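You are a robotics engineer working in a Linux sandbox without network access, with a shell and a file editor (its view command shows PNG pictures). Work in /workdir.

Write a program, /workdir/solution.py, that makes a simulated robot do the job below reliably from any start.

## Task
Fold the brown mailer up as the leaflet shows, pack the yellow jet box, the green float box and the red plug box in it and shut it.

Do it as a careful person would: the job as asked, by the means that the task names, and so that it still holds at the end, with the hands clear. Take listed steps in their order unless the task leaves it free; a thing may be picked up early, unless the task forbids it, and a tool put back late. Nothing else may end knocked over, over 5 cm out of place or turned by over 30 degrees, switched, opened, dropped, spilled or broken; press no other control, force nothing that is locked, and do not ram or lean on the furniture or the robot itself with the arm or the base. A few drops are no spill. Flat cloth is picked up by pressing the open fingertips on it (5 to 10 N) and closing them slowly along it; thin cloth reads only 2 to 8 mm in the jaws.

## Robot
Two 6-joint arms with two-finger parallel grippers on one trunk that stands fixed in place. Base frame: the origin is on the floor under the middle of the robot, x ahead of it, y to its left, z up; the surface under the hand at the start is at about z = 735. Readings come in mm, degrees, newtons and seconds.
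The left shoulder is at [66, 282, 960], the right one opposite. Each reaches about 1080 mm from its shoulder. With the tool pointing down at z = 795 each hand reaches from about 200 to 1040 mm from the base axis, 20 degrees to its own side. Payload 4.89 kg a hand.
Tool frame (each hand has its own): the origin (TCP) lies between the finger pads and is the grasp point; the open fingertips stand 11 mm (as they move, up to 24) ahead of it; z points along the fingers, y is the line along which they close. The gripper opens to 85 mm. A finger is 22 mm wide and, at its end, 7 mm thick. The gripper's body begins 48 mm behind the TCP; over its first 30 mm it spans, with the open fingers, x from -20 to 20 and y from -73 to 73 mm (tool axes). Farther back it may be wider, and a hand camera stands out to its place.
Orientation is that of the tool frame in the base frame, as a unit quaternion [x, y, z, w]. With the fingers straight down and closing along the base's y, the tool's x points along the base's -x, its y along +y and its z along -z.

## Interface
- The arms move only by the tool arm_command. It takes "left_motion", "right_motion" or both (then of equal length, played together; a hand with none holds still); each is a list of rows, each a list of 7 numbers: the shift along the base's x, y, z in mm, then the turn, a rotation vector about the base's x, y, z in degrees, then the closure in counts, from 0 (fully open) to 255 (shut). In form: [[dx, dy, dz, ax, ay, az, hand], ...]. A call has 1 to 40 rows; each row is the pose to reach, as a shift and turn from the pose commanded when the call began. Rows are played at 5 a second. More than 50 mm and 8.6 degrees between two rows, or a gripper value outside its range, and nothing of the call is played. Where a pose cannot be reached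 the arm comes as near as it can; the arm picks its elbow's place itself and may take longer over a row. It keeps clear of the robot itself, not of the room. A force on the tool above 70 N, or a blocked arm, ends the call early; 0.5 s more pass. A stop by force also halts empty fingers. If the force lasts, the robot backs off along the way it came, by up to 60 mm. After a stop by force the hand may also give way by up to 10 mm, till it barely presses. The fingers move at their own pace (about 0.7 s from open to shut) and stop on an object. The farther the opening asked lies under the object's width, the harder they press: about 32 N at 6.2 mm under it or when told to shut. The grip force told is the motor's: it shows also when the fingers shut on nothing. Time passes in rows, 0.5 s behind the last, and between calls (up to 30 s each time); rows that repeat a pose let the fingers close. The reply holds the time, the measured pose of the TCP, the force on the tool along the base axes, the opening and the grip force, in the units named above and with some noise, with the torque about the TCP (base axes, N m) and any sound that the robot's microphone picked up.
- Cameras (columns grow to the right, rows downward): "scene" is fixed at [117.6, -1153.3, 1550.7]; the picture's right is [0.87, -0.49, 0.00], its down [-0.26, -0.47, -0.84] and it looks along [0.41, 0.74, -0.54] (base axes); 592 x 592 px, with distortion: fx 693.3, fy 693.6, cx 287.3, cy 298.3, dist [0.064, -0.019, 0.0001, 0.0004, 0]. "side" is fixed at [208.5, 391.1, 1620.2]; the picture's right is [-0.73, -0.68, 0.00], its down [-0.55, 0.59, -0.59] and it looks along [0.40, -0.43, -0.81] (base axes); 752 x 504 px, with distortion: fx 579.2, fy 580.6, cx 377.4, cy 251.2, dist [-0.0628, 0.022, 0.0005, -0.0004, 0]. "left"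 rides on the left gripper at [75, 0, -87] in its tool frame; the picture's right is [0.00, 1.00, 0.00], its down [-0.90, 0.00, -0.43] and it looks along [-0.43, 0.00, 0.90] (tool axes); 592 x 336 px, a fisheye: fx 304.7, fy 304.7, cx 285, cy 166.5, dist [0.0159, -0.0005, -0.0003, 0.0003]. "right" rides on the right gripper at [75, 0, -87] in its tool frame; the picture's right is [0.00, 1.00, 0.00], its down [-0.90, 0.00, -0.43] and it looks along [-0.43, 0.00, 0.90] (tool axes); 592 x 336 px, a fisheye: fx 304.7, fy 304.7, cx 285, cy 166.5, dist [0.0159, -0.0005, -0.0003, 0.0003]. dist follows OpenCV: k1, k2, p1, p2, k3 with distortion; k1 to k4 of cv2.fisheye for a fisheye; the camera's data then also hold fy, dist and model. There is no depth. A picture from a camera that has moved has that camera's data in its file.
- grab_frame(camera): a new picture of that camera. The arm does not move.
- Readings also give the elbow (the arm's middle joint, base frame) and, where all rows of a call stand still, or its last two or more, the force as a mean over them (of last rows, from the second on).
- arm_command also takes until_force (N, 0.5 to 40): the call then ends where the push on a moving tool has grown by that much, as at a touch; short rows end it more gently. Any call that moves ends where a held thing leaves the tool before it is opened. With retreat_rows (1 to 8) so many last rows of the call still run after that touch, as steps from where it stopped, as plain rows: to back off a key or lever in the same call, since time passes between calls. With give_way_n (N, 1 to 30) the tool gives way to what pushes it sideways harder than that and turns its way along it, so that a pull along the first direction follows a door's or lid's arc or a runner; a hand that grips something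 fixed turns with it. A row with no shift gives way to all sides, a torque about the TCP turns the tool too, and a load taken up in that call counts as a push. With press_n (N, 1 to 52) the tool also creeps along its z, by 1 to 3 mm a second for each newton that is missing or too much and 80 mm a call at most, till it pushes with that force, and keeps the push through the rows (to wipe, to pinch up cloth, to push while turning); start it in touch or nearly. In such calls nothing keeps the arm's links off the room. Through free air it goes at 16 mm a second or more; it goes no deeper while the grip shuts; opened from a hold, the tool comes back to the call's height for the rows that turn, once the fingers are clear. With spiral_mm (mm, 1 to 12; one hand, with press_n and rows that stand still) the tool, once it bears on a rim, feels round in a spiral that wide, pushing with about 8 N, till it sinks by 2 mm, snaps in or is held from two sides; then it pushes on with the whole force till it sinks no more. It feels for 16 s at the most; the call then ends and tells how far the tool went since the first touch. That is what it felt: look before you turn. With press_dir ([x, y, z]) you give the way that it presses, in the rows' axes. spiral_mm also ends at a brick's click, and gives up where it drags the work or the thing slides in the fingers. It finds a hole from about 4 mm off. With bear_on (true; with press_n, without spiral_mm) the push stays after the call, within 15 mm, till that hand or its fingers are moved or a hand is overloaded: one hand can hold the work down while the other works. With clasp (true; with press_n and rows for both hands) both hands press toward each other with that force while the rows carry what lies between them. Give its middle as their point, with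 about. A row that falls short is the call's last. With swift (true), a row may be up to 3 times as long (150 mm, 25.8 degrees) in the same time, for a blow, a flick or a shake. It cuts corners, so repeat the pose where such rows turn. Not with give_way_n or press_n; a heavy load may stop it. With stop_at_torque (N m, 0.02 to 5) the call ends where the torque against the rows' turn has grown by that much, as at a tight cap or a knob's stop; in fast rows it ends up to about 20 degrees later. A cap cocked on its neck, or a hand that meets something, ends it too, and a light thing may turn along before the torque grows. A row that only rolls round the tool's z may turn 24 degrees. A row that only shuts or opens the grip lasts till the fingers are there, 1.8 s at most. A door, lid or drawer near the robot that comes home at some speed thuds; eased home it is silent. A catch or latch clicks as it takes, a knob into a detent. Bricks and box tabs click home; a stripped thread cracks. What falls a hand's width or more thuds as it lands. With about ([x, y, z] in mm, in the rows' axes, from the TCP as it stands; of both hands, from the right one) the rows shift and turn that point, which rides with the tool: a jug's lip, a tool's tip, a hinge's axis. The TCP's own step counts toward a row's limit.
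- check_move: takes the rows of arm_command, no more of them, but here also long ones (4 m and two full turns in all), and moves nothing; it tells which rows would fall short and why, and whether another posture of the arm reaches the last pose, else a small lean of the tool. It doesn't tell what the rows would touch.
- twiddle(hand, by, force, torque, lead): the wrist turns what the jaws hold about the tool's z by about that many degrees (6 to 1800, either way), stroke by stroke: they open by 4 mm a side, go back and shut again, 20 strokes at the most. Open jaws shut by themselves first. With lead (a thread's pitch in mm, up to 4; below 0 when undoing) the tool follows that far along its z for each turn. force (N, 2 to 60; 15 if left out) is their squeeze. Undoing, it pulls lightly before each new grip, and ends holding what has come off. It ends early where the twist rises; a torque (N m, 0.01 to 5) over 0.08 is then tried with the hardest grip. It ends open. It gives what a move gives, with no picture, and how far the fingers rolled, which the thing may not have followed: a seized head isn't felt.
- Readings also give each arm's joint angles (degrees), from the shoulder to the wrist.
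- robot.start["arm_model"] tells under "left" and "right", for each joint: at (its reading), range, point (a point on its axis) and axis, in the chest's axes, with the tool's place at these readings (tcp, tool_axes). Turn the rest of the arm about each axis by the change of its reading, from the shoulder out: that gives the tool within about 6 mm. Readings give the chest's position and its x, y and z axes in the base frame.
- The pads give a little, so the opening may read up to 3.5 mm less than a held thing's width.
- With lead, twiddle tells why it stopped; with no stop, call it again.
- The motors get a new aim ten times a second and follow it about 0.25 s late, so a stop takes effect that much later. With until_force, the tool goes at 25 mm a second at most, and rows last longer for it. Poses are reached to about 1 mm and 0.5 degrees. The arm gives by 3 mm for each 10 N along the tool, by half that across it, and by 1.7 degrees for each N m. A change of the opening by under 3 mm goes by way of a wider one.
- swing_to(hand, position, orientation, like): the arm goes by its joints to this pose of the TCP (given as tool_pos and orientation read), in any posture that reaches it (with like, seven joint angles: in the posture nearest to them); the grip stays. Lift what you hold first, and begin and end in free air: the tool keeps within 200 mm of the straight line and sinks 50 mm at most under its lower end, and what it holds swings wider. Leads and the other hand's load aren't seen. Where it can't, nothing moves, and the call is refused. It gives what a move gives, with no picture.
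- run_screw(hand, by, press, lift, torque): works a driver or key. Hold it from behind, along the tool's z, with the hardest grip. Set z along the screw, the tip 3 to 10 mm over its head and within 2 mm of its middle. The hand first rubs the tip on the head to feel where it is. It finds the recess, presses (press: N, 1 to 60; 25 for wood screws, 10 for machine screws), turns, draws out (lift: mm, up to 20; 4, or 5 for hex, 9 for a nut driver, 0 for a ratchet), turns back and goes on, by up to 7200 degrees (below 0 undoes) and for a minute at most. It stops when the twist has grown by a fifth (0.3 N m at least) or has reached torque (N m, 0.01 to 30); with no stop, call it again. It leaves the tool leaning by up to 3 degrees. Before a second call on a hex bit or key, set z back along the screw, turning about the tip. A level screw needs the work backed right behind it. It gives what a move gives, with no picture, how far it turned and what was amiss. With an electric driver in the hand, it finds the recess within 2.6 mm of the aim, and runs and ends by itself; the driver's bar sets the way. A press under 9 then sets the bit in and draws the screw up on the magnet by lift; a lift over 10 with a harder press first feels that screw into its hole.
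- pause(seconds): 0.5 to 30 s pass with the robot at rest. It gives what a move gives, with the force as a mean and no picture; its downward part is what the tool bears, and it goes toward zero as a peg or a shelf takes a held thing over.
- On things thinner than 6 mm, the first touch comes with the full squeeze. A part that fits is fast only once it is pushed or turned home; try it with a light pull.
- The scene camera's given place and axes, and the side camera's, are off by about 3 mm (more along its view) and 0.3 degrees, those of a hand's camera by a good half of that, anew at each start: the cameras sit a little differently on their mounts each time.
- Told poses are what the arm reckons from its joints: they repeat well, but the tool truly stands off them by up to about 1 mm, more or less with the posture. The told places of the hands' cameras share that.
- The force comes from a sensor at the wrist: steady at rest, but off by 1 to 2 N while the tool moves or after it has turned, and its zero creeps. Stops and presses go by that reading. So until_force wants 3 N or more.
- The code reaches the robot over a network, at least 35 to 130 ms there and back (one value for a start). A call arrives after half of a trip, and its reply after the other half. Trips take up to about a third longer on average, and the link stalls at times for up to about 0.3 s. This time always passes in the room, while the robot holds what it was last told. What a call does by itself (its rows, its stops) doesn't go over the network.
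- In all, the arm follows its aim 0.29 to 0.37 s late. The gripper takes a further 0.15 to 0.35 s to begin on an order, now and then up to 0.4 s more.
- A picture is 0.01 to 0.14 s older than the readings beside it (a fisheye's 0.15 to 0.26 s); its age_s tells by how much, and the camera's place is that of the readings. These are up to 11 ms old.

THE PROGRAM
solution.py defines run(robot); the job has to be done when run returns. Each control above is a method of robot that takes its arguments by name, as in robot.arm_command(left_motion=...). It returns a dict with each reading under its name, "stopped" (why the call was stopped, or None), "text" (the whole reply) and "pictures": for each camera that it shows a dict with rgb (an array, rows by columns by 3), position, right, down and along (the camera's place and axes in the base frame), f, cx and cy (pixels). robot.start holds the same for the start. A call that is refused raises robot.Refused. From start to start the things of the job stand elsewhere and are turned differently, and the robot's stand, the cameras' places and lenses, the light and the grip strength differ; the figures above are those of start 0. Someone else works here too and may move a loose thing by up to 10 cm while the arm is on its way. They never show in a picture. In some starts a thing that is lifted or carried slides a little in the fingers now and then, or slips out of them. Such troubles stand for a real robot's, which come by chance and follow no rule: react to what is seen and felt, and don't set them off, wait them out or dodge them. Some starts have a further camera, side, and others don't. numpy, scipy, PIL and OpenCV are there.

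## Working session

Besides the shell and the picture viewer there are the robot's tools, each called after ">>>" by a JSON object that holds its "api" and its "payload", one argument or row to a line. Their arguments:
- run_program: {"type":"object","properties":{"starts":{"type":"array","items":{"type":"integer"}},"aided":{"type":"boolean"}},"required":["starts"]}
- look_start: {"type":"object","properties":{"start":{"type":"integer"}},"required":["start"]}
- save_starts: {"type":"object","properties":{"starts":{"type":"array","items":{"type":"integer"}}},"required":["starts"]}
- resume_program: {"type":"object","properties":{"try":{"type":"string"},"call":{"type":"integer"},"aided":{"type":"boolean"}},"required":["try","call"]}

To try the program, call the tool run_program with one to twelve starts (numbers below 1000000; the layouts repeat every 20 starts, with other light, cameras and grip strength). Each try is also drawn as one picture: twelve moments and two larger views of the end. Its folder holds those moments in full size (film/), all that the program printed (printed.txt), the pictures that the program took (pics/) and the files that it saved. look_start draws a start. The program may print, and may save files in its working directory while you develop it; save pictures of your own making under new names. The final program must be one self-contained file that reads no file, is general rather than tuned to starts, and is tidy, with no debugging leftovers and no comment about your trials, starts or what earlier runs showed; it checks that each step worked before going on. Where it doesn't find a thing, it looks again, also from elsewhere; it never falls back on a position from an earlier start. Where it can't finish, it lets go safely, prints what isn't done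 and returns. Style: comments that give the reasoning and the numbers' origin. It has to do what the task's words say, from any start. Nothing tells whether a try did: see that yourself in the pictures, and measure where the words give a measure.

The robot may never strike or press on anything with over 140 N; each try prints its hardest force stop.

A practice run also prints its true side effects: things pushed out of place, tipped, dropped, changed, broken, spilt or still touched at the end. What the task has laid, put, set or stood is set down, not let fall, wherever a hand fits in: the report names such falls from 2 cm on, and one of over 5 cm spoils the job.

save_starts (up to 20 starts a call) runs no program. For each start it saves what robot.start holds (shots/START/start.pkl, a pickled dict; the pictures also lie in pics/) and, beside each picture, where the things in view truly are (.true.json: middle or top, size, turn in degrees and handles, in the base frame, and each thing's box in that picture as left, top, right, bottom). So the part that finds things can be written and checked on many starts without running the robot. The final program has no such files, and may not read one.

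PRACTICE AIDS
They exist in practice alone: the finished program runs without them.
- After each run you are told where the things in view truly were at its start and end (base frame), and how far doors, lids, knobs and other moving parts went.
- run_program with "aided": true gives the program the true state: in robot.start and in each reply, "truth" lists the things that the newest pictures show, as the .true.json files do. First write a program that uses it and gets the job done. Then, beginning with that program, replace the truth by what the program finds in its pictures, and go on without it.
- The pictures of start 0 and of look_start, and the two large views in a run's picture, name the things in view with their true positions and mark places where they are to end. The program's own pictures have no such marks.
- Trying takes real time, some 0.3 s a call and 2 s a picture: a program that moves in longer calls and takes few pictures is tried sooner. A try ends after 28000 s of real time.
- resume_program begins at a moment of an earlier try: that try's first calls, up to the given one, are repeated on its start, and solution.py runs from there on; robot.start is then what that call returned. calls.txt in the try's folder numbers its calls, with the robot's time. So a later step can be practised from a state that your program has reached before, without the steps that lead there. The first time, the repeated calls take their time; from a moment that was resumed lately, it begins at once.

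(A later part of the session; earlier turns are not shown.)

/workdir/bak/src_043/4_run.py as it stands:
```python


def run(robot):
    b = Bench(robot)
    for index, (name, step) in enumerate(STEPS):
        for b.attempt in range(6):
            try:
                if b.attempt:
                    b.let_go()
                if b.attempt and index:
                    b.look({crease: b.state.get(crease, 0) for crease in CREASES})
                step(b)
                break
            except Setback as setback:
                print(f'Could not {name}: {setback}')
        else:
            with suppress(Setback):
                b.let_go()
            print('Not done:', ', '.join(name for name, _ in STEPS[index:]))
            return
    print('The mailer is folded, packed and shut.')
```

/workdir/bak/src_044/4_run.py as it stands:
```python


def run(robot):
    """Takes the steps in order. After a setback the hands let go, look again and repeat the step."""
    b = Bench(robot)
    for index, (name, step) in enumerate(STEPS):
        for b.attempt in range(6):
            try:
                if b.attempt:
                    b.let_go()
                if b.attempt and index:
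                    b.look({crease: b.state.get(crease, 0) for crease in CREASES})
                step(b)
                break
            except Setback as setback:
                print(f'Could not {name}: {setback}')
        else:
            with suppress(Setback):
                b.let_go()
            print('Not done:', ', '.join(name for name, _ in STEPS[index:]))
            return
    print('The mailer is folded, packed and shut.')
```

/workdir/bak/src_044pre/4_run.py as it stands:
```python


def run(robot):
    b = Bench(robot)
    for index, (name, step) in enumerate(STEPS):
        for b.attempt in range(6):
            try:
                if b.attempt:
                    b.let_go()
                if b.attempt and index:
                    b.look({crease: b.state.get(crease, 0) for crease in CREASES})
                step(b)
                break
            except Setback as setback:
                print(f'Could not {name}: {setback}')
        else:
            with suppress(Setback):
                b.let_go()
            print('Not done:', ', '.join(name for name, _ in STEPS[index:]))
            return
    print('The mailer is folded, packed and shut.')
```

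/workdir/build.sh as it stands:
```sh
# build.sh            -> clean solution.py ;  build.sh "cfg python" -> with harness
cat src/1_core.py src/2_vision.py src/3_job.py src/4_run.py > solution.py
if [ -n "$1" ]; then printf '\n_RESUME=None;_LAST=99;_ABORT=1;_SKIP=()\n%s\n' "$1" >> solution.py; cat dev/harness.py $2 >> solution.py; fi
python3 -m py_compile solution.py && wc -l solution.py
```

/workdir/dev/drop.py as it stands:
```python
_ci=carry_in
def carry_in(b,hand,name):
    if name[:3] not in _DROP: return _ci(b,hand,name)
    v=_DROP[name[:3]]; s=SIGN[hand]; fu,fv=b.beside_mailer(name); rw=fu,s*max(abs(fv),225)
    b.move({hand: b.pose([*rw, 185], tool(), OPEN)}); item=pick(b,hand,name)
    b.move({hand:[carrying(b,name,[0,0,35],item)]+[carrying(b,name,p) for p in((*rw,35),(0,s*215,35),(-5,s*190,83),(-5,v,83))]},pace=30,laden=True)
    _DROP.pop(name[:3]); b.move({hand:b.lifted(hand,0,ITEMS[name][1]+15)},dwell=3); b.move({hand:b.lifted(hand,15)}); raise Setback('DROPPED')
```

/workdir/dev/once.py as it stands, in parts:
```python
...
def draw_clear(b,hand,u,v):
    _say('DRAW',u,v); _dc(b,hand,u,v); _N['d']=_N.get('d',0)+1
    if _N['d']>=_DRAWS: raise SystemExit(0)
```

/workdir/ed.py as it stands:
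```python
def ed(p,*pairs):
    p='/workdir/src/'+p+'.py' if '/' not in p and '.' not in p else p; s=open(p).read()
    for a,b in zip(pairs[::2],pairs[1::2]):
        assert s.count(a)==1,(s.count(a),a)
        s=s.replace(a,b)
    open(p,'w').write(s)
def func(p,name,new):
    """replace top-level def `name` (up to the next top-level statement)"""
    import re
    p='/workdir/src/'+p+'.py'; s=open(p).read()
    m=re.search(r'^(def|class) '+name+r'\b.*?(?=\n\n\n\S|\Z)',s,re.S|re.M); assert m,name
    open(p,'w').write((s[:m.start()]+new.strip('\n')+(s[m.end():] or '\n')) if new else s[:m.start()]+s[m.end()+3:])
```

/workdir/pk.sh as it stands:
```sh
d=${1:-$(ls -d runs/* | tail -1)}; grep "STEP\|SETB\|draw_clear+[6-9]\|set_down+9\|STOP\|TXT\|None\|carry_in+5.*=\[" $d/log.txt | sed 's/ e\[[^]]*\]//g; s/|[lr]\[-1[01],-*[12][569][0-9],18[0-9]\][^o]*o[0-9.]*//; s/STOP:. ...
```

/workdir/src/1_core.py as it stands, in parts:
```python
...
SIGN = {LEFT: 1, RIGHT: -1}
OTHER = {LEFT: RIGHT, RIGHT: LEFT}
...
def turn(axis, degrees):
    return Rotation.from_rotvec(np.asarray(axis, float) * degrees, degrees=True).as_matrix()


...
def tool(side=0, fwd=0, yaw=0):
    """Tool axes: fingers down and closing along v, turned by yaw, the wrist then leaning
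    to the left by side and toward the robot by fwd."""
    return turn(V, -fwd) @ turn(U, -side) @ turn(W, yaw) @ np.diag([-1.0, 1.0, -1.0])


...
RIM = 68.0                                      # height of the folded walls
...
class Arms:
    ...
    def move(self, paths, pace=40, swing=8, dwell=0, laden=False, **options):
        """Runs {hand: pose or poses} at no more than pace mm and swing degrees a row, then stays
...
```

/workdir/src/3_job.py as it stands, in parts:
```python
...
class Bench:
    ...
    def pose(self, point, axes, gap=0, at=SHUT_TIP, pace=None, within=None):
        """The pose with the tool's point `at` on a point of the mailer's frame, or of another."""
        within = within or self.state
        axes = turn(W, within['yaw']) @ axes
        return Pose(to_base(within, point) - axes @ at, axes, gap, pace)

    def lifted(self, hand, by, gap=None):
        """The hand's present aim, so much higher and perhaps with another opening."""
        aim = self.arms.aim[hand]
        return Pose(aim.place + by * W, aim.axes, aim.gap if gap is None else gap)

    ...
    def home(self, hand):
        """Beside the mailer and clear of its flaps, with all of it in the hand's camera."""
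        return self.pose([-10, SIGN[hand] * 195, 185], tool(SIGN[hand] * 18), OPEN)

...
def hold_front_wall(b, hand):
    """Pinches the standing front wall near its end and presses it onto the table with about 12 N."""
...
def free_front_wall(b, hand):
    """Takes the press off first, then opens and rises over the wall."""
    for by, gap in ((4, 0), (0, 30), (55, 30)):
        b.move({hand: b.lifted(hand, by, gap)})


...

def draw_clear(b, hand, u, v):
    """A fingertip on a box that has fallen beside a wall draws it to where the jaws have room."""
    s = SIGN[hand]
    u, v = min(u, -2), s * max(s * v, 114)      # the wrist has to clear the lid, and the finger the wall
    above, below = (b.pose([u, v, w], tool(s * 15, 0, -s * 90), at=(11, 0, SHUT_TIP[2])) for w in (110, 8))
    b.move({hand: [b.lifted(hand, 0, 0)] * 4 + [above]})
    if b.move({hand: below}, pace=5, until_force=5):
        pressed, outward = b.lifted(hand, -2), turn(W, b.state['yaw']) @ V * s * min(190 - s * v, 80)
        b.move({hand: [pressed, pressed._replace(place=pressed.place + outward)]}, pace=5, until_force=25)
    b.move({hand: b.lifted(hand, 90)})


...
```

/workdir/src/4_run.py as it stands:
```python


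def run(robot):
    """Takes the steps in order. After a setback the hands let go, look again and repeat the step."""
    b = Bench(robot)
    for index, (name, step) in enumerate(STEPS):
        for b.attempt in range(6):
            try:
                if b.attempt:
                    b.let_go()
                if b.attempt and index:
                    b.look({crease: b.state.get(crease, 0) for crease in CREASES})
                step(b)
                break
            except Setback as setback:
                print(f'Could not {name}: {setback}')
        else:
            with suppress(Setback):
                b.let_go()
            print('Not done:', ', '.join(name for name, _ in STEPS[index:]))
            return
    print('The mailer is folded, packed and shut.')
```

```bash
cd /workdir && python3 - <<'E'
from ed import *
func('3_job','draw_clear','''
def push_clear(b, hand, u):
    """Pushes a box that has fallen onto or beside a side wall out to where the jaws have room. The
    other hand meanwhile slides the mailer 40 mm away, so that the fingers get down behind the box."""
    s, other = SIGN[hand], OTHER[hand]
    b.move({hand: b.home(hand)})
    hold_front_wall(b, other)
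    pressing, light = b.lifted(other, 0), b.lifted(other, 4)
    b.move({other: [light, light._replace(place=light.place - turn(W, b.state['yaw']) @ V * s * 40)]}, pace=10)
    above, *sweep = (b.pose([min(u, -10), s * v, w], tool(0, 0, -s * 90), 30)       # the knuckles clear the lid
                     for v, w in ((5, 115), (5, RIM + 6), (75, RIM + 6), (75, 6), (170, 6), (160, 6)))
    b.move({hand: above})
    b.move({hand: sweep}, pace=5, until_force=10)
    b.move({hand: b.lifted(hand, 90)})
    b.move({other: [light, pressing]}, pace=10)
    free_front_wall(b, other)
''')
ed('3_job','draw_clear(b, hand, u, v)','push_clear(b, hand, u)')
ed('pk.sh','draw_clear+[6-9]','push_clear')
E
sh build.sh "_RESUME=('044_start1013',9);_LAST=11;_ABORT=4;_DROP=dict(yel=85,gre=118)" dev/drop.py
```

```text
1376 solution.py
```

>>> {"api": "resume_program", "payload": {
  "try": "044_start1013",
  "call": 239,
  "aided": true
}}

```text
start 1013: the program ran to its end; ended at 810 s after 221 calls; force stops 0; side effects: none; picture: runs/046_start1013/film.png
truly, at the start (base frame, mm): brown mailer middle [701.0, 120.0, 736.0], turned -88.0 degrees; yellow jet box middle [756.0, 440.0, 743.0], turned -6.0 degrees; brown mailer inside top [705.0, 120.0, 738.0], turned -88.0 degrees; green float box middle [600.0, 438.0, 747.0], turned 171.0 degrees; red plug box middle [612.0, -331.0, 746.0], turned -159.0 degrees; brown mailer left inner wall middle [696.0, 312.0, 736.0], turned to 0.0 degrees (shut 90.0, open 0.0); brown mailer left wall top middle [697.0, 277.0, 736.0], turned to 0.0 degrees (shut 90.0, open 0.0); brown mailer left front ear middle [613.0, 226.0, 736.0], turned to -0.0 degrees (shut 90.0, open 0.0); brown mailer left outer wall middle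 [698.0, 241.0, 736.0], turned to -0.0 degrees (shut 90.0, open 0.0); brown mailer right front ear middle [620.0, 9.0, 736.0], turned to -0.0 degrees (shut 90.0, open 0.0); brown mailer right inner wall middle [707.0, -72.0, 736.0], turned to 0.0 degrees (shut 90.0, open 0.0); brown mailer right wall top middle [706.0, -37.0, 736.0], turned to 0.0 degrees (shut 90.0, open 0.0); brown mailer left back ear middle [783.0, 231.0, 736.0], turned to 0.0 degrees (shut 90.0, open 0.0); brown mailer right outer wall middle [705.0, -1.0, 736.0], turned to -0.0 degrees (shut 90.0, open 0.0); brown mailer front wall middle [615.0, 117.0, 736.0], turned to 0.0 degrees (shut 90.0, open 0.0); brown mailer right back ear middle [790.0, 14.0, 736.0], turned to 0.0 degrees (shut 90.0, open 0.0)
truly, at the end (base frame, mm): brown mailer middle [612.0, 102.0, 736.0], turned -91.0 degrees; yellow jet box middle [615.0, 119.0, 746.0], turned -1.0 degrees; brown mailer inside top [616.0, 102.0, 738.0], turned -91.0 degrees; green float box middle [616.0, 119.0, 767.0], turned 179.0 degrees; red plug box middle [617.0, 72.0, 749.0], turned 179.0 degrees; brown mailer left lid wing middle [677.0, 202.0, 854.0], turned to 0.2 degrees (shut 90.0, open 0.0); brown mailer right lid wing middle [674.0, 0.0, 854.0], turned to 0.1 degrees (shut 90.0, open 0.0); brown mailer left wall top middle [613.0, 188.0, 801.0], turned to 92.8 degrees (shut 90.0, open 0.0); brown mailer right wall top middle [611.0, 17.0, 801.0], turned to 92.2 degrees (shut 90.0, open 0.0); brown mailer left outer wall middle [613.0, 191.0, 769.0], turned to 89.6 degrees (shut 90.0, open 0.0); brown mailer right outer wall middle [611.0, 14.0, 769.0], turned to 89.6 degrees (shut 90.0, open 0.0); brown mailer left inner wall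 middle [613.0, 184.0, 769.0], turned to 86.6 degrees (shut 90.0, open 0.0); brown mailer right inner wall middle [611.0, 21.0, 769.0], turned to 87.1 degrees (shut 90.0, open 0.0); brown mailer left back ear middle [646.0, 187.0, 769.0], turned to 89.4 degrees (shut 90.0, open 0.0); brown mailer right back ear middle [643.0, 17.0, 769.0], turned to 89.4 degrees (shut 90.0, open 0.0); brown mailer tuck flap middle [675.0, 101.0, 934.0], turned to 11.6 degrees (shut 90.0, open 0.0)
truly, parts that move: brown mailer left inner wall turns from 90 (shut) to 0 (open) degrees: 0 at the start, 0 to 86.6 on the way, 86.6 at the end; brown mailer left wall top turns from 90 (shut) to 0 (open) degrees: 0 at the start, 0 to 93.1 on the way, 92.8 at the end; brown mailer left front ear turns from 90 (shut) to 0 (open) degrees: -0 at the start, -0 to -0 on the way, -0 at the end; brown mailer left outer wall turns from 90 (shut) to 0 (open) degrees: -0 at the start, -0 to 89.6 on the way, 89.6 at the end; brown mailer right front ear turns from 90 (shut) to 0 (open) degrees: -0 at the start, -0 to -0 on the way, -0 at the end; brown mailer right inner wall turns from 90 (shut) to 0 (open) degrees: 0 at the start, 0 to 87.1 on the way, 87.1 at the end; brown mailer right wall top turns from 90 (shut) to 0 (open) degrees: 0 at the start, 0 to 92.5 on the way, 92.2 at the end; brown mailer left back ear turns from 90 (shut) to 0 (open) degrees: 0 at the start, 0 to 89.4 on the way, 89.4 at the end
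Could not pack the yellow jet box: DROPPED
Could not pack the green float box: DROPPED
```

```bash
cd /workdir && sh pk.sh | grep -v "push_clear+4 \|push_clear+12 " | head -32
```

```text
STEP 9 pack the red plug box try 0 call 239
253 push_clear+7 t=487 |l[-54,89,42] F[1,2,2] o2.7 x=610 y=144
254 push_clear+10 t=490 |r[-12,-5,115] F[0,0,0] o30.4 
255 push_clear+11 t=499 |r[-11,-90,6] F[1,1,0] o30.4 red=[609,-9,746,-180,0]
256 push_clear+11 t=503 |r[-11,-160,7] F[0,-1,0] o30.4 y=143 red=[609,-88,746,-180,0]
258 push_clear+13 t=506 |l[-53,49,42] F[0,6,12] o2.7 x=612 y=104
284 set_down+6 t=541  |r[3,-27,9] F[0,-1,1] o22.0 STOP: the force on th red=[616,76,749,-180,0]
285 set_down+9 t=542 |r[3,-27,9] F[0,0,0] o28.9 red=[616,76,749,180,0]
STEP 10 pack the yellow jet box try 0 call 290
301 carry_in+5 t=566 |l[-5,85,85] F[0,0,-1] o60.0 yel=[605,187,811,0,3]
SETBACK pack the yellow jet box DROPPED
STEP 10 pack the yellow jet box try 1 call 312
326 push_clear+7 t=599 |r[-54,-88,42] F[2,-8,2] o2.7 y=63 yel=[606,148,811,0,3] red=[616,36,749,180,0]
327 push_clear+10 t=602 |l[-10,5,115] F[0,1,2] o30.0 yel=[606,147,811,0,3]
328 push_clear+11 t=610 |l[-10,75,17] F[0,0,1] o30.0 |r[-54,-88,42] F[3,-9,1] o2.7 STOP:the force on the yel=[608,195,743,3,180]
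330 push_clear+13 t=613 |r[-54,-48,42] F[0,-13,9] o2.7 x=612 y=103 yaw=-1 yel=[609,215,743,-1,180] red=[617,75,749,180,0]
350 push_clear+7 t=638 |r[-54,-88,42] F[2,-9,1] o2.7 y=63 yaw=0 red=[616,36,749,180,0]
351 push_clear+10 t=641 |l[-11,5,115] F[0,0,0] o30.4 
352 push_clear+11 t=650 |l[-11,89,6] F[0,-1,0] o30.4 yel=[609,226,743,-1,180]
353 push_clear+11 t=655 |l[-10,159,6] F[0,1,0] o30.4 
355 push_clear+13 t=658 |r[-54,-49,42] F[2,-12,9] o2.7 
381 set_down+6 t=692 |l[3,16,17] F[0,0,1] o44.5  STOP:the force on the yel=[614,119,759,-1,180]
382 set_down+9 t=694 |l[3,16,17] F[0,0,0] o52.1 yel=[614,119,746,0,180] red=[616,73,749,179,0]
STEP 11 pack the green float box try 0 call 387
398 carry_in+5 t=718 |l[-5,117,88] F[0,0,0] o65.7 TXT:heard: thud gre=[610,220,747,-178,0]
SETBACK pack the green float box DROPPED
STEP 11 pack the green float box try 1 call 409
423 push_clear+7 t=750 |r[-55,-88,42] F[2,-9,1] o2.7 x=611 y=63 yel=[613,79,747,-1,180] red=[616,32,749,179,0]
424 push_clear+10 t=753 |l[-13,5,115] F[0,1,2] o30.0 
425 push_clear+11 t=762 |l[-13,86,6] F[0,-1,0] o30.0 yel=[614,79,747,-1,180] gre=[611,224,747,180,0]
426 push_clear+11 t=766 |l[-14,161,6] F[0,1,0] o30.0 yel=[614,79,746,-1,180] gre=[612,307,747,180,0]
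428 push_clear+13 t=769 |r[-54,-49,42] F[0,-13,11] o2.7 x=612 y=102 yel=[615,118,746,-1,180] red=[617,72,749,179,0]
```

```bash
cd /workdir && ls && cat build.sh && wc -l src/* && diff -r src bak/src_044 | head -150
```

```text
__pycache__
bak
build.sh
cam.py
cmpcol.py
dev
dry.py
dry2.py
dry3.py
ed.py
ends.py
fake.py
kin.py
last.sh
mkresume.py
mont.py
off.py
pics
pk.sh
runs
shots
solution.py
src
start0
sw.sh
t1.py
tr.py
v
vt1.py
# build.sh            -> clean solution.py ;  build.sh "cfg python" -> with harness
cat src/1_core.py src/2_vision.py src/3_job.py src/4_run.py > solution.py
if [ -n "$1" ]; then printf '\n_RESUME=None;_LAST=99;_ABORT=1;_SKIP=()\n%s\n' "$1" >> solution.py; cat dev/harness.py $2 >> solution.py; fi
python3 -m py_compile solution.py && wc -l solution.py
  257 src/1_core.py
  255 src/2_vision.py
  748 src/3_job.py
   22 src/4_run.py
 1282 total
diff -r src/3_job.py bak/src_044/3_job.py
597,608c597,605
< def push_clear(b, hand, u):
<     """Pushes a box that has fallen onto or beside a side wall out to where the jaws have room. The
<     other hand meanwhile slides the mailer 40 mm away, so that the fingers get down behind the box."""
<     s, other = SIGN[hand], OTHER[hand]
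<     b.move({hand: b.home(hand)})
<     hold_front_wall(b, other)
<     pressing, light = b.lifted(other, 0), b.lifted(other, 4)
<     b.move({other: [light, light._replace(place=light.place - turn(W, b.state['yaw']) @ V * s * 40)]}, pace=10)
<     above, *sweep = (b.pose([min(u, -10), s * v, w], tool(0, 0, -s * 90), 30)       # the knuckles clear the lid
<                      for v, w in ((5, 115), (5, RIM + 6), (75, RIM + 6), (75, 6), (170, 6), (160, 6)))
<     b.move({hand: above})
<     b.move({hand: sweep}, pace=5, until_force=10)
---
> def draw_clear(b, hand, u, v):
>     """A fingertip on a box that has fallen beside a wall draws it to where the jaws have room."""
>     s = SIGN[hand]
>     u, v = min(u, -2), s * max(s * v, 114)      # the wrist has to clear the lid, and the finger the wall
>     above, below = (b.pose([u, v, w], tool(s * 15, 0, -s * 90), at=(11, 0, SHUT_TIP[2])) for w in (110, 8))
>     b.move({hand: [b.lifted(hand, 0, 0)] * 4 + [above]})
>     if b.move({hand: below}, pace=5, until_force=5):
>         pressed, outward = b.lifted(hand, -2), turn(W, b.state['yaw']) @ V * s * min(190 - s * v, 80)
>         b.move({hand: [pressed, pressed._replace(place=pressed.place + outward)]}, pace=5, until_force=25)
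610,611d606
<     b.move({other: [light, pressing]}, pace=10)
<     free_front_wall(b, other)
631c626
<             push_clear(b, hand, u)
---
>             draw_clear(b, hand, u, v)
```

```bash
cd /workdir && cat src/1_core.py
```

```text
"""Fold the brown mailer, pack the three small boxes in it and shut it.

The order is the leaflet's: back and front wall up, the four ears in, the side walls
up and rolled over till their tabs click, then (once packed) wings, tuck and lid.
One hand always holds the card while the other folds, because the blank weighs far
less than its creases push back. A hinged model of the blank is fitted to the hand
cameras' pictures before each step, to aim it, and after it, to check it.

Units are mm, degrees and N. The mailer's own frame has its origin on the table under
the middle of its base: u points to the lid, v to the left, w up. Waypoints are given
in that frame. Those that touch the card follow from the blank's dimensions and the
swing of its panels; those between leave room for the gripper, whose shut fingertips
are 22 x 14 mm and whose body, 48 mm behind the TCP, is 40 x 146 mm.
"""
import re
from collections import namedtuple
from contextlib import suppress
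from functools import partial
from itertools import takewhile

import cv2
import numpy as np
from scipy import ndimage
from scipy.spatial.transform import Rotation

LEFT, RIGHT = HANDS = 'left', 'right'
SIGN = {LEFT: 1, RIGHT: -1}
OTHER = {LEFT: RIGHT, RIGHT: LEFT}
U, V, W = np.eye(3)
TABLE_Z = 735.0     # from the robot's description
OPEN = 85.0


class Setback(Exception):
    """A step did not work out; the message says what was seen or felt."""


# ---------------------------------------------------------------- geometry

def sin(degrees):
    return np.sin(np.radians(degrees))


def cos(degrees):
    return np.cos(np.radians(degrees))


def wrap(degrees, period=360):
    """The equivalent angle that is nearest to zero."""
    return (degrees + period / 2) % period - period / 2


def turn(axis, degrees):
    return Rotation.from_rotvec(np.asarray(axis, float) * degrees, degrees=True).as_matrix()


def turn_between(start, end):
    return Rotation.from_matrix(end @ start.T).as_rotvec(degrees=True)


def tool(side=0, fwd=0, yaw=0):
    """Tool axes: fingers down and closing along v, turned by yaw, the wrist then leaning
    to the left by side and toward the robot by fwd."""
    return turn(V, -fwd) @ turn(U, -side) @ turn(W, yaw) @ np.diag([-1.0, 1.0, -1.0])


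def tip_ahead(gap):
    """How far the fingertips stand ahead of the TCP: they swing on 57.5 mm links, from
    11 mm when open to 24 mm when shut."""
    return np.sqrt(57.5 ** 2 - (gap / 2 - 5.6) ** 2) - 33.2


def tip_reach(axes, direction):
    """How far the corner of the shut fingertips (22 x 14 mm) stands out in a direction."""
    return 11 * abs(direction @ axes[:, 0]) + 7 * abs(direction @ axes[:, 1])


# The blank, measured in rectified hand-camera pictures. It hinges about its mid-plane.
CARD = 3.0
HALF = CARD / 2
BASE_U, BASE_V, WALL, LID, TUCK = 54.0, 88.2, 65.0, 104.5, 58.8
EAR_V, WING_V, RIDGE_V = 85.2, 77.3, 156.6      # creases of ears and wings, middle of a wall top
RIM = 68.0                                      # height of the folded walls
Panel = namedtuple('Panel', 'parent hinge axis outline')


def blank_panels():
    """The flat blank's panels, parents first; a positive angle folds toward the shut box."""
    def both_sides(points):
        return points + [(u, -v) for u, v in reversed(points)]

    panels = {
        'base': Panel(None, None, None, both_sides([(-54, 88.2), (54, 88.2)])),
        'front': Panel('base', (-54, 0), V, both_sides(
            [(-54, 85.2), (-119.2, 85.2), (-119.2, 10.5), (-110, 5)])),
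        'back': Panel('base', (54, 0), -V, both_sides([(54, 85.2), (119, 85.2)])),
        'lid': Panel('back', (119, 0), -V, both_sides([(119, 77.3), (223.5, 77.3)])),
        'tuck': Panel('lid', (223.5, 0), -V, both_sides(
            [(223.5, 72.5), (258, 72.5), (275, 65), (282.3, 48)]))}
    ear = [(57.3, 85.2), (117, 85.2), (115.5, 110), (101.4, 134.7), (61, 134.7), (57.3, 131)]
    wing = [(122, 77.3), (217, 77.3), (197.5, 133), (166, 133), (150, 122), (136, 110),
            (129, 99.5), (124, 89)]
    for side, s in SIGN.items():
        for name, parent, outline in (
                ('front ear', 'front', [(-u, v) for u, v in ear]),
                ('back ear', 'back', ear),
                ('wing', 'lid', wing),
                ('outer', 'base', [(-55.3, 88.2), (55.3, 88.2), (55.3, 153.2), (-55.3, 153.2)]),
                ('top', f'{side} outer', [(-51, 153.2), (51, 153.2), (51, 160), (-51, 160)]),
                ('inner', f'{side} top', [(-51, 160), (51, 160), (48, 223), (38.5, 223), (38.5, 226),
                                          (18.5, 226), (18.5, 223), (-18.5, 223), (-18.5, 226),
                                          (-38.5, 226), (-38.5, 223), (-48, 223)])):
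            panels[f'{side} {name}'] = Panel(parent, (0, s * outline[0][1]), s * U,
                                             [(u, s * v) for u, v in outline])
    return panels


def along_outline(outline, step):
    """Points about `step` apart round a polygon, and the direction of the edge at each."""
    corners = np.c_[outline, np.zeros(len(outline))]
    points, directions = [], []
    for a, b in zip(corners, np.roll(corners, -1, axis=0)):
        length = np.linalg.norm(b - a)
        count = int(np.ceil(length / step))
        points += list(np.linspace(a, b, count, endpoint=False))
        directions += [(b - a) / length] * count
    return np.array(points), np.array(directions)


PANELS = blank_panels()
CREASES = list(PANELS)[1:]      # each is named after the panel that hangs on it
EDGES = {name: along_outline(panel.outline, 6) for name, panel in PANELS.items()}
EDGE_PANEL = np.concatenate([[name] * len(points) for name, (points, _) in EDGES.items()])


def to_base(state, points):
    """Mailer frame to base frame. A state holds x, y, yaw and each crease's angle."""
    return np.asarray(points, float) @ turn(W, state['yaw']).T + [state['x'], state['y'], TABLE_Z]


def card_edges(state):
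    """For every edge point of the folded model, in the base frame: where it is on the outer
    face, where on the inner face, and the edge's direction."""
    placed, rows = {}, []
    for name, panel in PANELS.items():
        if panel.parent is None:
            axes, origin = turn(W, state['yaw']), to_base(state, [0, 0, 0])
        else:
            axes, origin = placed[panel.parent]
            fold, hinge = turn(panel.axis, state.get(name, 0)), np.array([*panel.hinge, HALF])
            axes, origin = axes @ fold, origin + axes @ (hinge - fold @ hinge)
        placed[name] = axes, origin
        points, directions = EDGES[name]
        outer = points @ axes.T + origin
        rows.append([outer, outer + CARD * axes[:, 2], directions @ axes.T])
    return np.concatenate(rows, axis=1)


# ---------------------------------------------------------------- motion

# A TCP pose with the fingers' opening; pace, if given, caps the mm per row on the way to it.
Pose = namedtuple('Pose', 'place axes gap pace', defaults=[None])


class Arms:
    """Plays paths of absolute poses and keeps track of the pose last commanded."""

    def __init__(self, robot):
        self.robot = robot
        self.reply = robot.start
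        self.aim = {hand: self.measured(hand) for hand in HANDS}
        self.clicks = 0

    def measured(self, hand):
        return Pose(np.array(self.reply[f'{hand}_tool_pos'], float),
                    Rotation.from_quat(self.reply[f'{hand}_orientation']).as_matrix(),
                    min(self.reply[f'{hand}_opening'], OPEN))

    def held_back(self, hand):
        """How far the tool stands off its aim. The arm gives about 0.4 mm per N, and unlike
        the force sensor this has no zero that drifts."""
        return self.measured(hand).place - self.aim[hand].place

    def settle(self, hand):
        """In free air a hand is within 1 mm of its aim; else track of the aim was lost in a stop."""
        if np.linalg.norm(self.held_back(hand)) > 1.2:
            self.aim[hand] = self.measured(hand)._replace(gap=self.aim[hand].gap)

    def _rows(self, paths, pace, swing):
        """Cuts the paths into rows, so that both hands pass their n-th poses together."""
        rows = {hand: [self.aim[hand]] for hand in paths}
        for index in range(max(map(len, paths.values()))):
            legs = {hand: (rows[hand][-1], path[min(index, len(path) - 1)])
                    for hand, path in paths.items()}
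            count = max(max(np.linalg.norm(b.place - a.place) / (b.pace or pace),
                            np.linalg.norm(turn_between(a.axes, b.axes)) / swing, 1)
                        for a, b in legs.values())
            for hand, (a, b) in legs.items():
                spin = turn_between(a.axes, b.axes)
                rows[hand] += [Pose(a.place + part * (b.place - a.place), turn(spin, part) @ a.axes, b.gap)
                               for part in np.linspace(0, 1, int(np.ceil(count)) + 1)[1:]]
        return {hand: hand_rows[1:] for hand, hand_rows in rows.items()}

    def _send(self, rows, options):
        """Plays the rows in one call and returns how many of them are done with. A row that is
        out of reach ends the call, and that hand's aim becomes the pose it got to."""
        motions = {f'{hand}_motion': [np.r_[row.place - self.aim[hand].place,
                                            turn_between(self.aim[hand].axes, row.axes),
                                            255 * (1 - np.clip(row.gap / OPEN, 0, 1))].tolist()
                                      for row in hand_rows] for hand, hand_rows in rows.items()}
        try:
            self.reply = self.robot.arm_command(**motions, **options)
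        except self.robot.Refused as refusal:
            raise Setback(f'a move was refused ({refusal})') from refusal
        text = self.reply['text']
        self.clicks += sum(line.count('click') for line in text.splitlines() if line.startswith('heard'))
        short = dict(re.findall(r'(left|right) hand out of reach.*?(\d+)', text))
        played = min(map(int, short.values()), default=max(map(len, rows.values())))
        self.aim.update({hand: hand_rows[played - 1] for hand, hand_rows in rows.items()})
        for hand in HANDS if self.reply['stopped'] else short:
            self.aim[hand] = self.measured(hand)._replace(gap=self.aim[hand].gap)
        return played

    def move(self, paths, pace=40, swing=8, dwell=0, laden=False, **options):
        """Runs {hand: pose or poses} at no more than pace mm and swing degrees a row, then stays
        for dwell rows; the robot allows 50 mm, 8.6 degrees and 40 rows a call. With until_force it
        returns whether it touched. Any other stop is a Setback, as is losing a load when laden."""
        rows = self._rows({hand: path if isinstance(path, list) else [path]
                           for hand, path in paths.items()}, pace, swing)
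        rows = {hand: hand_rows + hand_rows[-1:] * dwell for hand, hand_rows in rows.items()}
        for _ in range(25):
            before = dict(self.aim)
            done = self._send({hand: hand_rows[:40] for hand, hand_rows in rows.items()}, options)
            stop = self.reply['stopped'] or ''
            if 'left the tool' in stop and not laden:
                # Card that gives way between the fingers is reported so too. Go on from the nearest
                # row (a radian counting as 200 mm) and restore the holding hand's press.
                count = max(map(len, rows.values()))
                rows = {hand: rows.get(hand, [before[hand]] * count) for hand in HANDS}
                done = np.argmin(np.sum([[np.linalg.norm(row.place - self.aim[hand].place)
                                          + 200 * np.linalg.norm(row.axes - self.aim[hand].axes)
                                          for row in rows[hand][:40]] for hand in HANDS], axis=0))
            elif 'force' in stop and 'until_force' in options:
                return True
            elif stop:
                raise Setback(stop)
            rows = {hand: hand_rows[done:] for hand, hand_rows in rows.items()}
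            if not any(rows.values()):
                return False
            rows = self._rows(rows, 45, 8.3)
        raise Setback('a move kept being cut short')

    def pinch(self, hand):
        """Shuts the fingers where they are and returns what they then measure."""
        self.move({hand: self.aim[hand]._replace(gap=0)})
        return self.measured(hand).gap
```

```bash
cd /workdir && sed -n 1,400p src/3_job.py
```

```text
# ---------------------------------------------------------------- hands and eyes

SHUT_TIP = (0, 0, tip_ahead(0))
ABOVE_ALL = 300     # fingertips this high clear the leaflet (265) and the upright lid (230)


def frame(x, y, yaw=0):
    """A frame on the table, in the form of the mailer's state."""
    return {'x': x, 'y': y, 'yaw': yaw}


def pad(gap, side):
    """The end of the inner face of the finger on the tool's +y or -y side."""
    return 0, side * gap / 2, tip_ahead(gap)


class Bench:
    """The robot, and what it knows of the table, the mailer and the small boxes."""

    def __init__(self, robot):
        self.robot, self.arms = robot, Arms(robot)
        self.move = self.arms.move
        self.colours = {}                   # the table's colour in each hand's camera
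        self.state = {}                     # the mailer's pose and angles
        self.table = self.leaflet = None    # their cells in the plan
        self.spots = {}                     # roughly where each small box lies
        self.views = []                     # the latest look at the mailer
        self.holder = RIGHT                 # the hand that lets go last
        self.locked = set()                 # the side walls whose tabs have clicked
        self.packed = {}                    # v of each small box that has gone inside
        self.attempt = 0                    # of the current step

    def pose(self, point, axes, gap=0, at=SHUT_TIP, pace=None, within=None):
        """The pose with the tool's point `at` on a point of the mailer's frame, or of another."""
        within = within or self.state
        axes = turn(W, within['yaw']) @ axes
        return Pose(to_base(within, point) - axes @ at, axes, gap, pace)

    def lifted(self, hand, by, gap=None):
        """The hand's present aim, so much higher and perhaps with another opening."""
        aim = self.arms.aim[hand]
        return Pose(aim.place + by * W, aim.axes, aim.gap if gap is None else gap)

    def overhead(self, hand):
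        return self.lifted(hand, max(TABLE_Z + ABOVE_ALL + SHUT_TIP[2] - self.arms.aim[hand].place[2], 0))

    def home(self, hand):
        """Beside the mailer and clear of its flaps, with all of it in the hand's camera."""
        return self.pose([-10, SIGN[hand] * 195, 185], tool(SIGN[hand] * 18), OPEN)

    def near_hand(self):
        """It reaches beyond the mailer best, while the other has more room in front of it."""
        return LEFT if self.state['y'] > 0 else RIGHT

    def view(self, camera):
        view = View(camera, self.robot.grab_frame(camera=camera)['pictures'][camera], self.colours.get(camera))
        self.colours[camera] = view.table_colour
        return view

    def views_from(self, paths):
        """The hands' pictures from the ends of these paths; two rows let the picture catch up."""
        self.move(paths, dwell=2)
        for hand in paths:
            self.arms.settle(hand)
        return [self.view(hand) for hand in paths]

    def look(self, expected, poses=None):
        """Takes both hands home, or to these poses, and fits the model to what they see."""
        poses = poses or {hand: self.home(hand) for hand in HANDS}
        self.views = self.views_from(poses)
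        try:
            self.state = fit_mailer(self.views, self.state, expected)
        except Setback:     # from higher up the cameras take in more of the table
            self.views = self.views_from({hand: self.overhead(hand) for hand in HANDS})
            self.state = fit_mailer(self.views, self.state, expected)
            self.move(poses)

    def spot(self, name, views):
        """Notes where the views show a small box. False if they don't."""
        spot = spot_item(views, name, self.table)
        if spot is not None:
            self.spots[name] = spot
        return spot is not None

    def beside_mailer(self, name):
        """A small box's (u, v)."""
        return (self.spots[name] - [self.state['x'], self.state['y']]) @ turn(W, self.state['yaw'])[:2, :2]

    def require(self, crease, least, most):
        """The limits are the angles from which the next steps can still go on."""
        if not least <= self.state[crease] <= most:
            raise Setback(f'the {crease} crease stands at {self.state[crease]:.0f} degrees')

    def pinch_card(self, hand, what):
        """Shuts the fingers and makes sure that they hold one layer of the 3 mm card."""
        if not 1.5 < self.arms.pinch(hand) < 5:
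            raise Setback(f'the fingers measure {self.arms.measured(hand).gap:.1f} mm, not {what}')

    def let_go(self):
        """Frees the folding hand before the holding one, or a loaded flap would flick the blank away."""
        for hand in (OTHER[self.holder], self.holder):
            now = self.arms.measured(hand)
            if self.arms.aim[hand].gap == 0 and now.gap > 15:       # a held box is set down first
                self.move({hand: self.lifted(hand, TABLE_Z + 20 - now.place[2])}, pace=5, until_force=6)
            free = self.arms.measured(hand)._replace(gap=min(now.gap + 20, OPEN))
            self.move({hand: free}, dwell=2)
            with suppress(Setback):     # it may be at the end of its reach
                self.move({hand: free._replace(place=free.place - 60 * free.axes[:, 2])}, pace=15)
                self.move({hand: self.overhead(hand)})
        if self.state:
            square = {**self.state, 'yaw': 0}
            self.move({hand: self.pose([-10, s * 215, ABOVE_ALL], tool(), OPEN, within=square)
                       for hand, s in SIGN.items()})


def landing(b, point, axes, depth=12, gap=0, within=None):
    """A path that sets the fingertips on flat card and aims `depth` into it. The arm gives
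    3 mm for each 10 N; faster than 4 mm a row it would strike with over 70 N."""
    corner = tip_reach(axes, W) if gap == 0 else 11 * abs(axes[2, 0])
    return [b.pose([*point, CARD + corner + above], axes, gap, pad(gap, 0), pace, within)
            for above, pace in ((45, None), (14, None), (4, 6), (-depth, 4))]


# ---------------------------------------------------------------- the small boxes

def scan_table(b):
    """Pictures of the whole table from above, from farther out on each new attempt."""
    b.move({hand: b.overhead(hand) for hand in HANDS})
    return [view for x in (700, 450) for view in b.views_from(
        {hand: b.pose([x, s * (230 + 70 * (b.attempt % 3)), 370], tool(), OPEN, within=frame(0, 0))
         for hand, s in SIGN.items()})]


def aim_at_item(b, hand, name, gap):
    """Hovers over a small box, then turned with it and just above it, until two looks agree on its
    frame: it may be moved while the hand is on its way."""
    item, low = frame(*b.spots[name]), False
    for _ in range(6):
        hover = b.arms.aim[hand] if low else b.pose([0, 0, 130], tool(), OPEN, within=item)
        view, = b.views_from({hand: hover})
        found = fit_item(view, b.state, name, b.spots[name]) if b.spot(name, [view]) else None
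        if found is None:
            item, low = frame(*b.spots[name]), False
            continue
        moved = np.linalg.norm(found[:2] - [item['x'], item['y']])
        item = frame(*found[:2], item['yaw'] + wrap(found[2] - item['yaw'], 180))
        if low and moved < 8:
            return item
        b.move({hand: carrying(b, name, [0, 0, 70], item, gap)})
        low = not b.move({hand: carrying(b, name, [0, 0, 30], item, gap)}, pace=5, until_force=8)
    raise Setback(f'the {name} is not where it was last seen')


def carrying(b, name, point, within=None, gap=0, pace=None):
    """The pose that holds a small box by its top 16 mm, with the middle of its bottom at `point`."""
    _, width, height = ITEMS[name]
    return b.pose(point, tool(), gap, (0, 0, tip_ahead(width) + max(4, height - 16)), pace, within)


def holds(b, hand, name):
    """The pads give, so a held box may read up to 3.5 mm narrower than it is."""
    return -4.5 < b.arms.measured(hand).gap - ITEMS[name][1] < 3


def pick(b, hand, name):
    """Finds a small box on the table, grips it across its width and returns the frame where it lies."""
    gap = ITEMS[name][1] + 30
    item = aim_at_item(b, hand, name, gap)
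    if b.move({hand: [carrying(b, name, [0, 0, w], item, gap) for w in (25, 0)]}, pace=5, until_force=8):
        raise Setback(f'the fingers met something on their way round the {name}')
    b.arms.pinch(hand)
    if not holds(b, hand, name):
        raise Setback(f'the fingers measure {b.arms.measured(hand).gap:.1f} mm, not the {name}')
    return item


def set_down(b, hand, name, point, within=None):
    """Lowers the held box till it bears at `point` and frees it. False if it bears so much
    higher that the lid would not shut over it."""
    if not holds(b, hand, name):
        raise Setback(f'the {name} slipped out of the fingers')
    rest = carrying(b, name, point, within)
    b.move({hand: rest._replace(place=rest.place - 3 * W)}, pace=4, laden=True, until_force=6)
    if b.arms.measured(hand).place[2] > rest.place[2] + WALL - point[2] - ITEMS[name][2]:
        return False
    b.move({hand: b.lifted(hand, 0, ITEMS[name][1] + 7)}, dwell=1)      # no wider than the mailer has room for
    b.move({hand: b.lifted(hand, 90 - point[2])}, pace=25)
    return True


def hand_for(b, name):
    """The hand on a small box's side of the mailer."""
    return LEFT if b.spots[name][1] > b.state['y'] else RIGHT


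def room_round(cells):
    """Each plan cell's distance from the nearest of these."""
    return CELL * ndimage.distance_transform_edt(~cells)


def park(b, name, room):
    """Moves a small box to the nearest place within easy reach that has room for it and for the
    open gripper, which stands out 73 mm. `room` is the distance from the blank's way."""
    hand = hand_for(b, name)
    reach = np.linalg.norm(PLAN[..., :2] - [66, SIGN[hand] * 282], axis=2)      # from the shoulder
    free = (room > 100) & (room_round(~b.table) > 85) & (room_round(b.leaflet) > 85) & (reach < 810)
    for other, spot in b.spots.items():
        free &= (other == name) | (np.linalg.norm(PLAN[..., :2] - spot, axis=2) > 115)
    if not free.any():
        raise Setback(f'there is no free place for the {name}')
    places = PLAN[free][:, :2]
    place = places[np.linalg.norm(places - b.spots[name], axis=1).argmin()]
    b.move({OTHER[hand]: b.pose([500, -SIGN[hand] * 280, ABOVE_ALL], tool(), OPEN, within=frame(0, 0)),
            hand: b.pose([*b.spots[name], ABOVE_ALL], tool(), OPEN, within=frame(0, 0))})
    item = pick(b, hand, name)
    b.move({hand: [carrying(b, name, [0, 0, 35], within) for within in (item, frame(*place))]}, pace=25, laden=True)
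    if not set_down(b, hand, name, [0, 0, 0], frame(*place)):
        raise Setback(f'something lies under the {name}')
    b.spots[name] = place
    b.move({hand: b.overhead(hand)})


# ---------------------------------------------------------------- laying the blank ready

MIDDLE = 45     # u of the middle of the smallest circle round the blank; its radius is 245


def survey(b):
    """Finds the blank, the table, the leaflet and the small boxes afresh."""
    b.colours.clear()
    views = scan_table(b)
    b.state = fit_outline(views, find_blank(views), frame(30, 30, 10))
    if misfit(views, b.state) > 0.15:
        raise Setback('the flat blank was not found')
    b.table, b.leaflet = find_table(views, b.state)
    for name in ITEMS:
        if not b.spot(name, views):
            raise Setback(f'the {name} was not found')


def drag_path(b):
    """Frames of the blank's middle on its way to the folding place: lid away from the robot, front
    wall over the table's edge, and a hand's room beside the leaflet. While it is still turned
    it keeps farther from both, by its circle's radius."""
    table = PLAN[b.table]
    edge, beside = table[:, 0].min(), PLAN[b.leaflet][:, 1].max(initial=table[:, 1].mean() - 200)
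    yaw = wrap(b.state['yaw'])
    # On a far table the work is kept nearer to its edge and to the left shoulder, within reach.
    inset = np.interp(edge, [380, 560], [102, 80])
    aside = np.clip(np.interp(edge, [420, 530], [-100, 120]) - beside, 225, 320)
    turning = [(edge + np.interp(abs(a), [0, 60], [MIDDLE + inset, 235]),
                beside + np.interp(abs(a), [0, 60], [aside, max(aside, 275)]), a)
               for a in np.linspace(yaw, 0, int(abs(yaw) / 3) + 2)]
    shifting = np.linspace([*to_base(b.state, MIDDLE * U)[:2], yaw], turning[0], 20, endpoint=False)
    return [frame(*row) for row in (*shifting, *turning)]


def blank_at(middle, aside=0):
    return frame(*to_base(middle, [-MIDDLE, aside, 0])[:2], middle['yaw'])


def drag(b, path):
    """Slides the blank along the path under two fingertips, one on the base and one on the lid.
    It follows by half to three quarters, so a stroke ends before a finger slips onto a crease."""
    yaw = path[0]['yaw']
    points = {hand: [(171 if (yaw > 0) == (hand == LEFT) else 0) - MIDDLE, s * 35 * cos(yaw), 0]
              for hand, s in SIGN.items()}
    stroke = list(takewhile(lambda middle: all(
        np.linalg.norm(to_base(middle, point) - to_base(path[0], point)) < 80 for point in points.values()), path))
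    presses = {hand: [landing(b, [0, 0], tool(s * 15, 8), 4,
                              within=frame(*to_base(middle, points[hand])[:2], (middle['yaw'] - yaw) / 2))
                      for middle in stroke] for hand, s in SIGN.items()}
    b.move({hand: presses[hand][0] for hand in HANDS})
    b.move({hand: [presses[hand][k][-1] for k in (len(stroke) * 3 // 4, -1)] for hand in HANDS}, pace=10, dwell=1)
    b.move({hand: b.lifted(hand, 40) for hand in HANDS}, pace=20)


def lay_ready(b):
    """Drags the blank to the folding place, first parking the small boxes that it would meet or
    that lie where the hands will work low, up to 45 mm beyond the side flaps. A box reaches 45 mm
    from its middle, which is known to about 20 mm."""
    survey(b)
    for _ in range(25):
        path = drag_path(b)
        if np.linalg.norm(to_base(path[0], 0 * U) - to_base(path[-1], 0 * U)) < 10 and abs(path[0]['yaw']) < 3:
            return calibrate(b)
        swept = [blank_at(middle) for middle in path] + [blank_at(path[-1], v) for v in (-45, 45)]
        room = room_round(np.any([footprint(state) for state in swept], axis=0))
        in_the_way = [name for name, spot in b.spots.items() if sample(room, plan_cells([spot])) < 65]
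        for name in in_the_way:
            park(b, name, room)
        if not in_the_way:
            drag(b, path)
        over = frame(*np.mean([[middle['x'], middle['y']] for middle in path], axis=0))
        views = b.views_from({hand: b.pose([-20, s * 140, ABOVE_ALL], tool(s * 5), OPEN, within=over)
                              for hand, s in SIGN.items()})
        b.state = fit_outline(views, find_blank(views), frame(30, 30, 10))
        for name in ITEMS:
            b.spot(name, views)
    raise Setback('the blank does not follow the fingers')


def calibrate(b):
    """Finds each hand camera's error on its mount (stated as about 1.5 mm and 0.2 degrees): it
    turns with the wrist, while the blank lies still."""
    views = [view for yaw, u, height in ((80, -20, 240), (-90, 20, 150)) for view in b.views_from(
        {hand: b.pose([u, s * 160, height], tool(s * 5, 0, s * yaw), OPEN) for hand, s in SIGN.items()})]
    views += b.views_from({hand: b.home(hand) for hand in HANDS})
    mounts = {(hand, k): 1.5 if k < 3 else 0.2 for hand in HANDS for k in range(6)}
    b.state = fit_outline(views, b.state, {**frame(10, 10, 3), 'front': 2, **mounts})
    if max(misfit([view], b.state) for view in views) > 0.1:
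        raise Setback('the blank did not lie still')


# ---------------------------------------------------------------- holding the mailer

def hold_side_flap(b):
    """Two spread fingertips on a flat side flap, out of the way of the walls' swing."""
    s = SIGN[b.holder]
    return landing(b, [0, s * 172], tool(s * 25, 0, -s * 90), gap=65)


def hold_front_wall(b, hand):
    """Pinches the standing front wall near its end and presses it onto the table with about 12 N."""
    s, b.holder = SIGN[hand], hand
    b.move({hand: [b.pose([-BASE_U, s * 48, w], tool(s * 12, 0, -s * 90), 30, pace=pace)
                   for w, pace in ((100, None), (42, 20))]})
    b.pinch_card(hand, 'the front wall')
    b.move({hand: b.lifted(hand, -4)}, pace=2)


def free_front_wall(b, hand):
    """Takes the press off first, then opens and rises over the wall."""
    for by, gap in ((4, 0), (0, 30), (55, 30)):
        b.move({hand: b.lifted(hand, by, gap)})


def hold_ridge(b, hand):
    """Two spread fingertips press a finished side wall down with about 20 N."""
    s, b.holder = SIGN[hand], hand
    b.move({hand: [b.pose([-6, s * 84, w], tool(s * 22, 0, -s * 90), 55, (-11, 0, tip_ahead(55)), pace)
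                   for w, pace in ((115, None), (RIM + 10, 20), (RIM - 7, 4))]})


def lift_spread(b, hand):
    """Spread fingertips leave while opening; else they would drag the card along."""
    b.move({hand: b.lifted(hand, 50, b.arms.aim[hand].gap + 12)}, pace=25)


def over_lid(b, hand):
    """A path from home round the wing to above the upright lid, the open jaws across it."""
    s = SIGN[hand]
    return [b.pose([u, s * v, w], tool(0, 0, -s * yaw), OPEN)
            for u, v, w, yaw in ((-10, 170, 240, 45), (40, 110, 255, 90), (64, 0, 250, 90))]


# ---------------------------------------------------------------- folding
# A crease keeps about 0.6 of what it was bent beyond 10 degrees, a little more if it is held
# there. So what has to stand square by itself is bent to about 160 degrees.

def on_wall(end, angle, radius, v, behind=HALF):
    """A point behind the back (end = 1) or front (-1) wall raised by an angle."""
    return np.array([end * (BASE_U + radius * cos(angle) + behind * sin(angle)), v,
                     HALF + radius * sin(angle) - behind * cos(angle)])


def raise_back_wall(b):
    """No finger fits under flat card, but a pad pushed 4 mm against the tuck's edge lifts it by
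    friction. The tuck is then pinched and draws lid and back wall up behind it, taut."""
    if b.state.get('back', 0) > 50:
        return
    if b.attempt:
        lay_ready(b)
    hand, hinge = b.near_hand(), BASE_U + WALL + LID
    s, b.holder = SIGN[hand], OTHER[hand]

    def finger(u, w, fwd=0, gap=76):        # the far one; leaning back lifts the near one off the card
        return b.pose([u, 0, w], tool(0, fwd, -s * 90), gap, pad(gap, s))

    def edge(angle, radius, fwd=-4.5, under=0):     # that finger at the edge of the tuck, raised by an angle
        return finger(hinge + radius * cos(angle) + 1.4 * sin(angle),
                      HALF + radius * sin(angle) - 1.4 * cos(angle) - under, fwd)

    def held(angle, radius):                # the tuck pinched 33 mm from its crease, the wall at an angle
        tuck = np.interp(angle, [90, 140], [90, 125])
        return b.pose(on_wall(1, angle, radius, 0, 0) + 33 * np.array([cos(tuck), 0, sin(tuck)]),
                      tool(0, tuck - 90, -s * 90))

    pushed = TUCK - 4.3 - b.attempt / 2
    b.move({hand: [finger(290, 60, -4.5), finger(288, 8, -4.5), edge(0, 65)],
            b.holder: landing(b, [-24, -s * 35], tool(-s * 25, 42))})
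    b.move({hand: edge(0, pushed)}, pace=3)
    b.move({hand: [edge(a, pushed) for a in range(5, 51, 5)]}, dwell=1)
    # Let down again, it stays about 20 degrees up, and the finger gets under it.
    b.move({hand: [edge(a, r) for a, r in ((42, 56), (34, 56), (26, 56), (20, 58), (18, 66))]})
    b.move({hand: [finger(286, 6), finger(277, 6)]
            + [edge(a, 56, 0, np.interp(a, [20, 90], [15, 24])) for a in range(30, 91, 10)]})
    # The jaws close in steps toward the far finger, which keeps the tuck upright.
    b.move({hand: [finger(hinge + HALF, 34.5, gap=gap) for gap in range(62, 13, -12)] + [held(0, WALL + LID)]})
```

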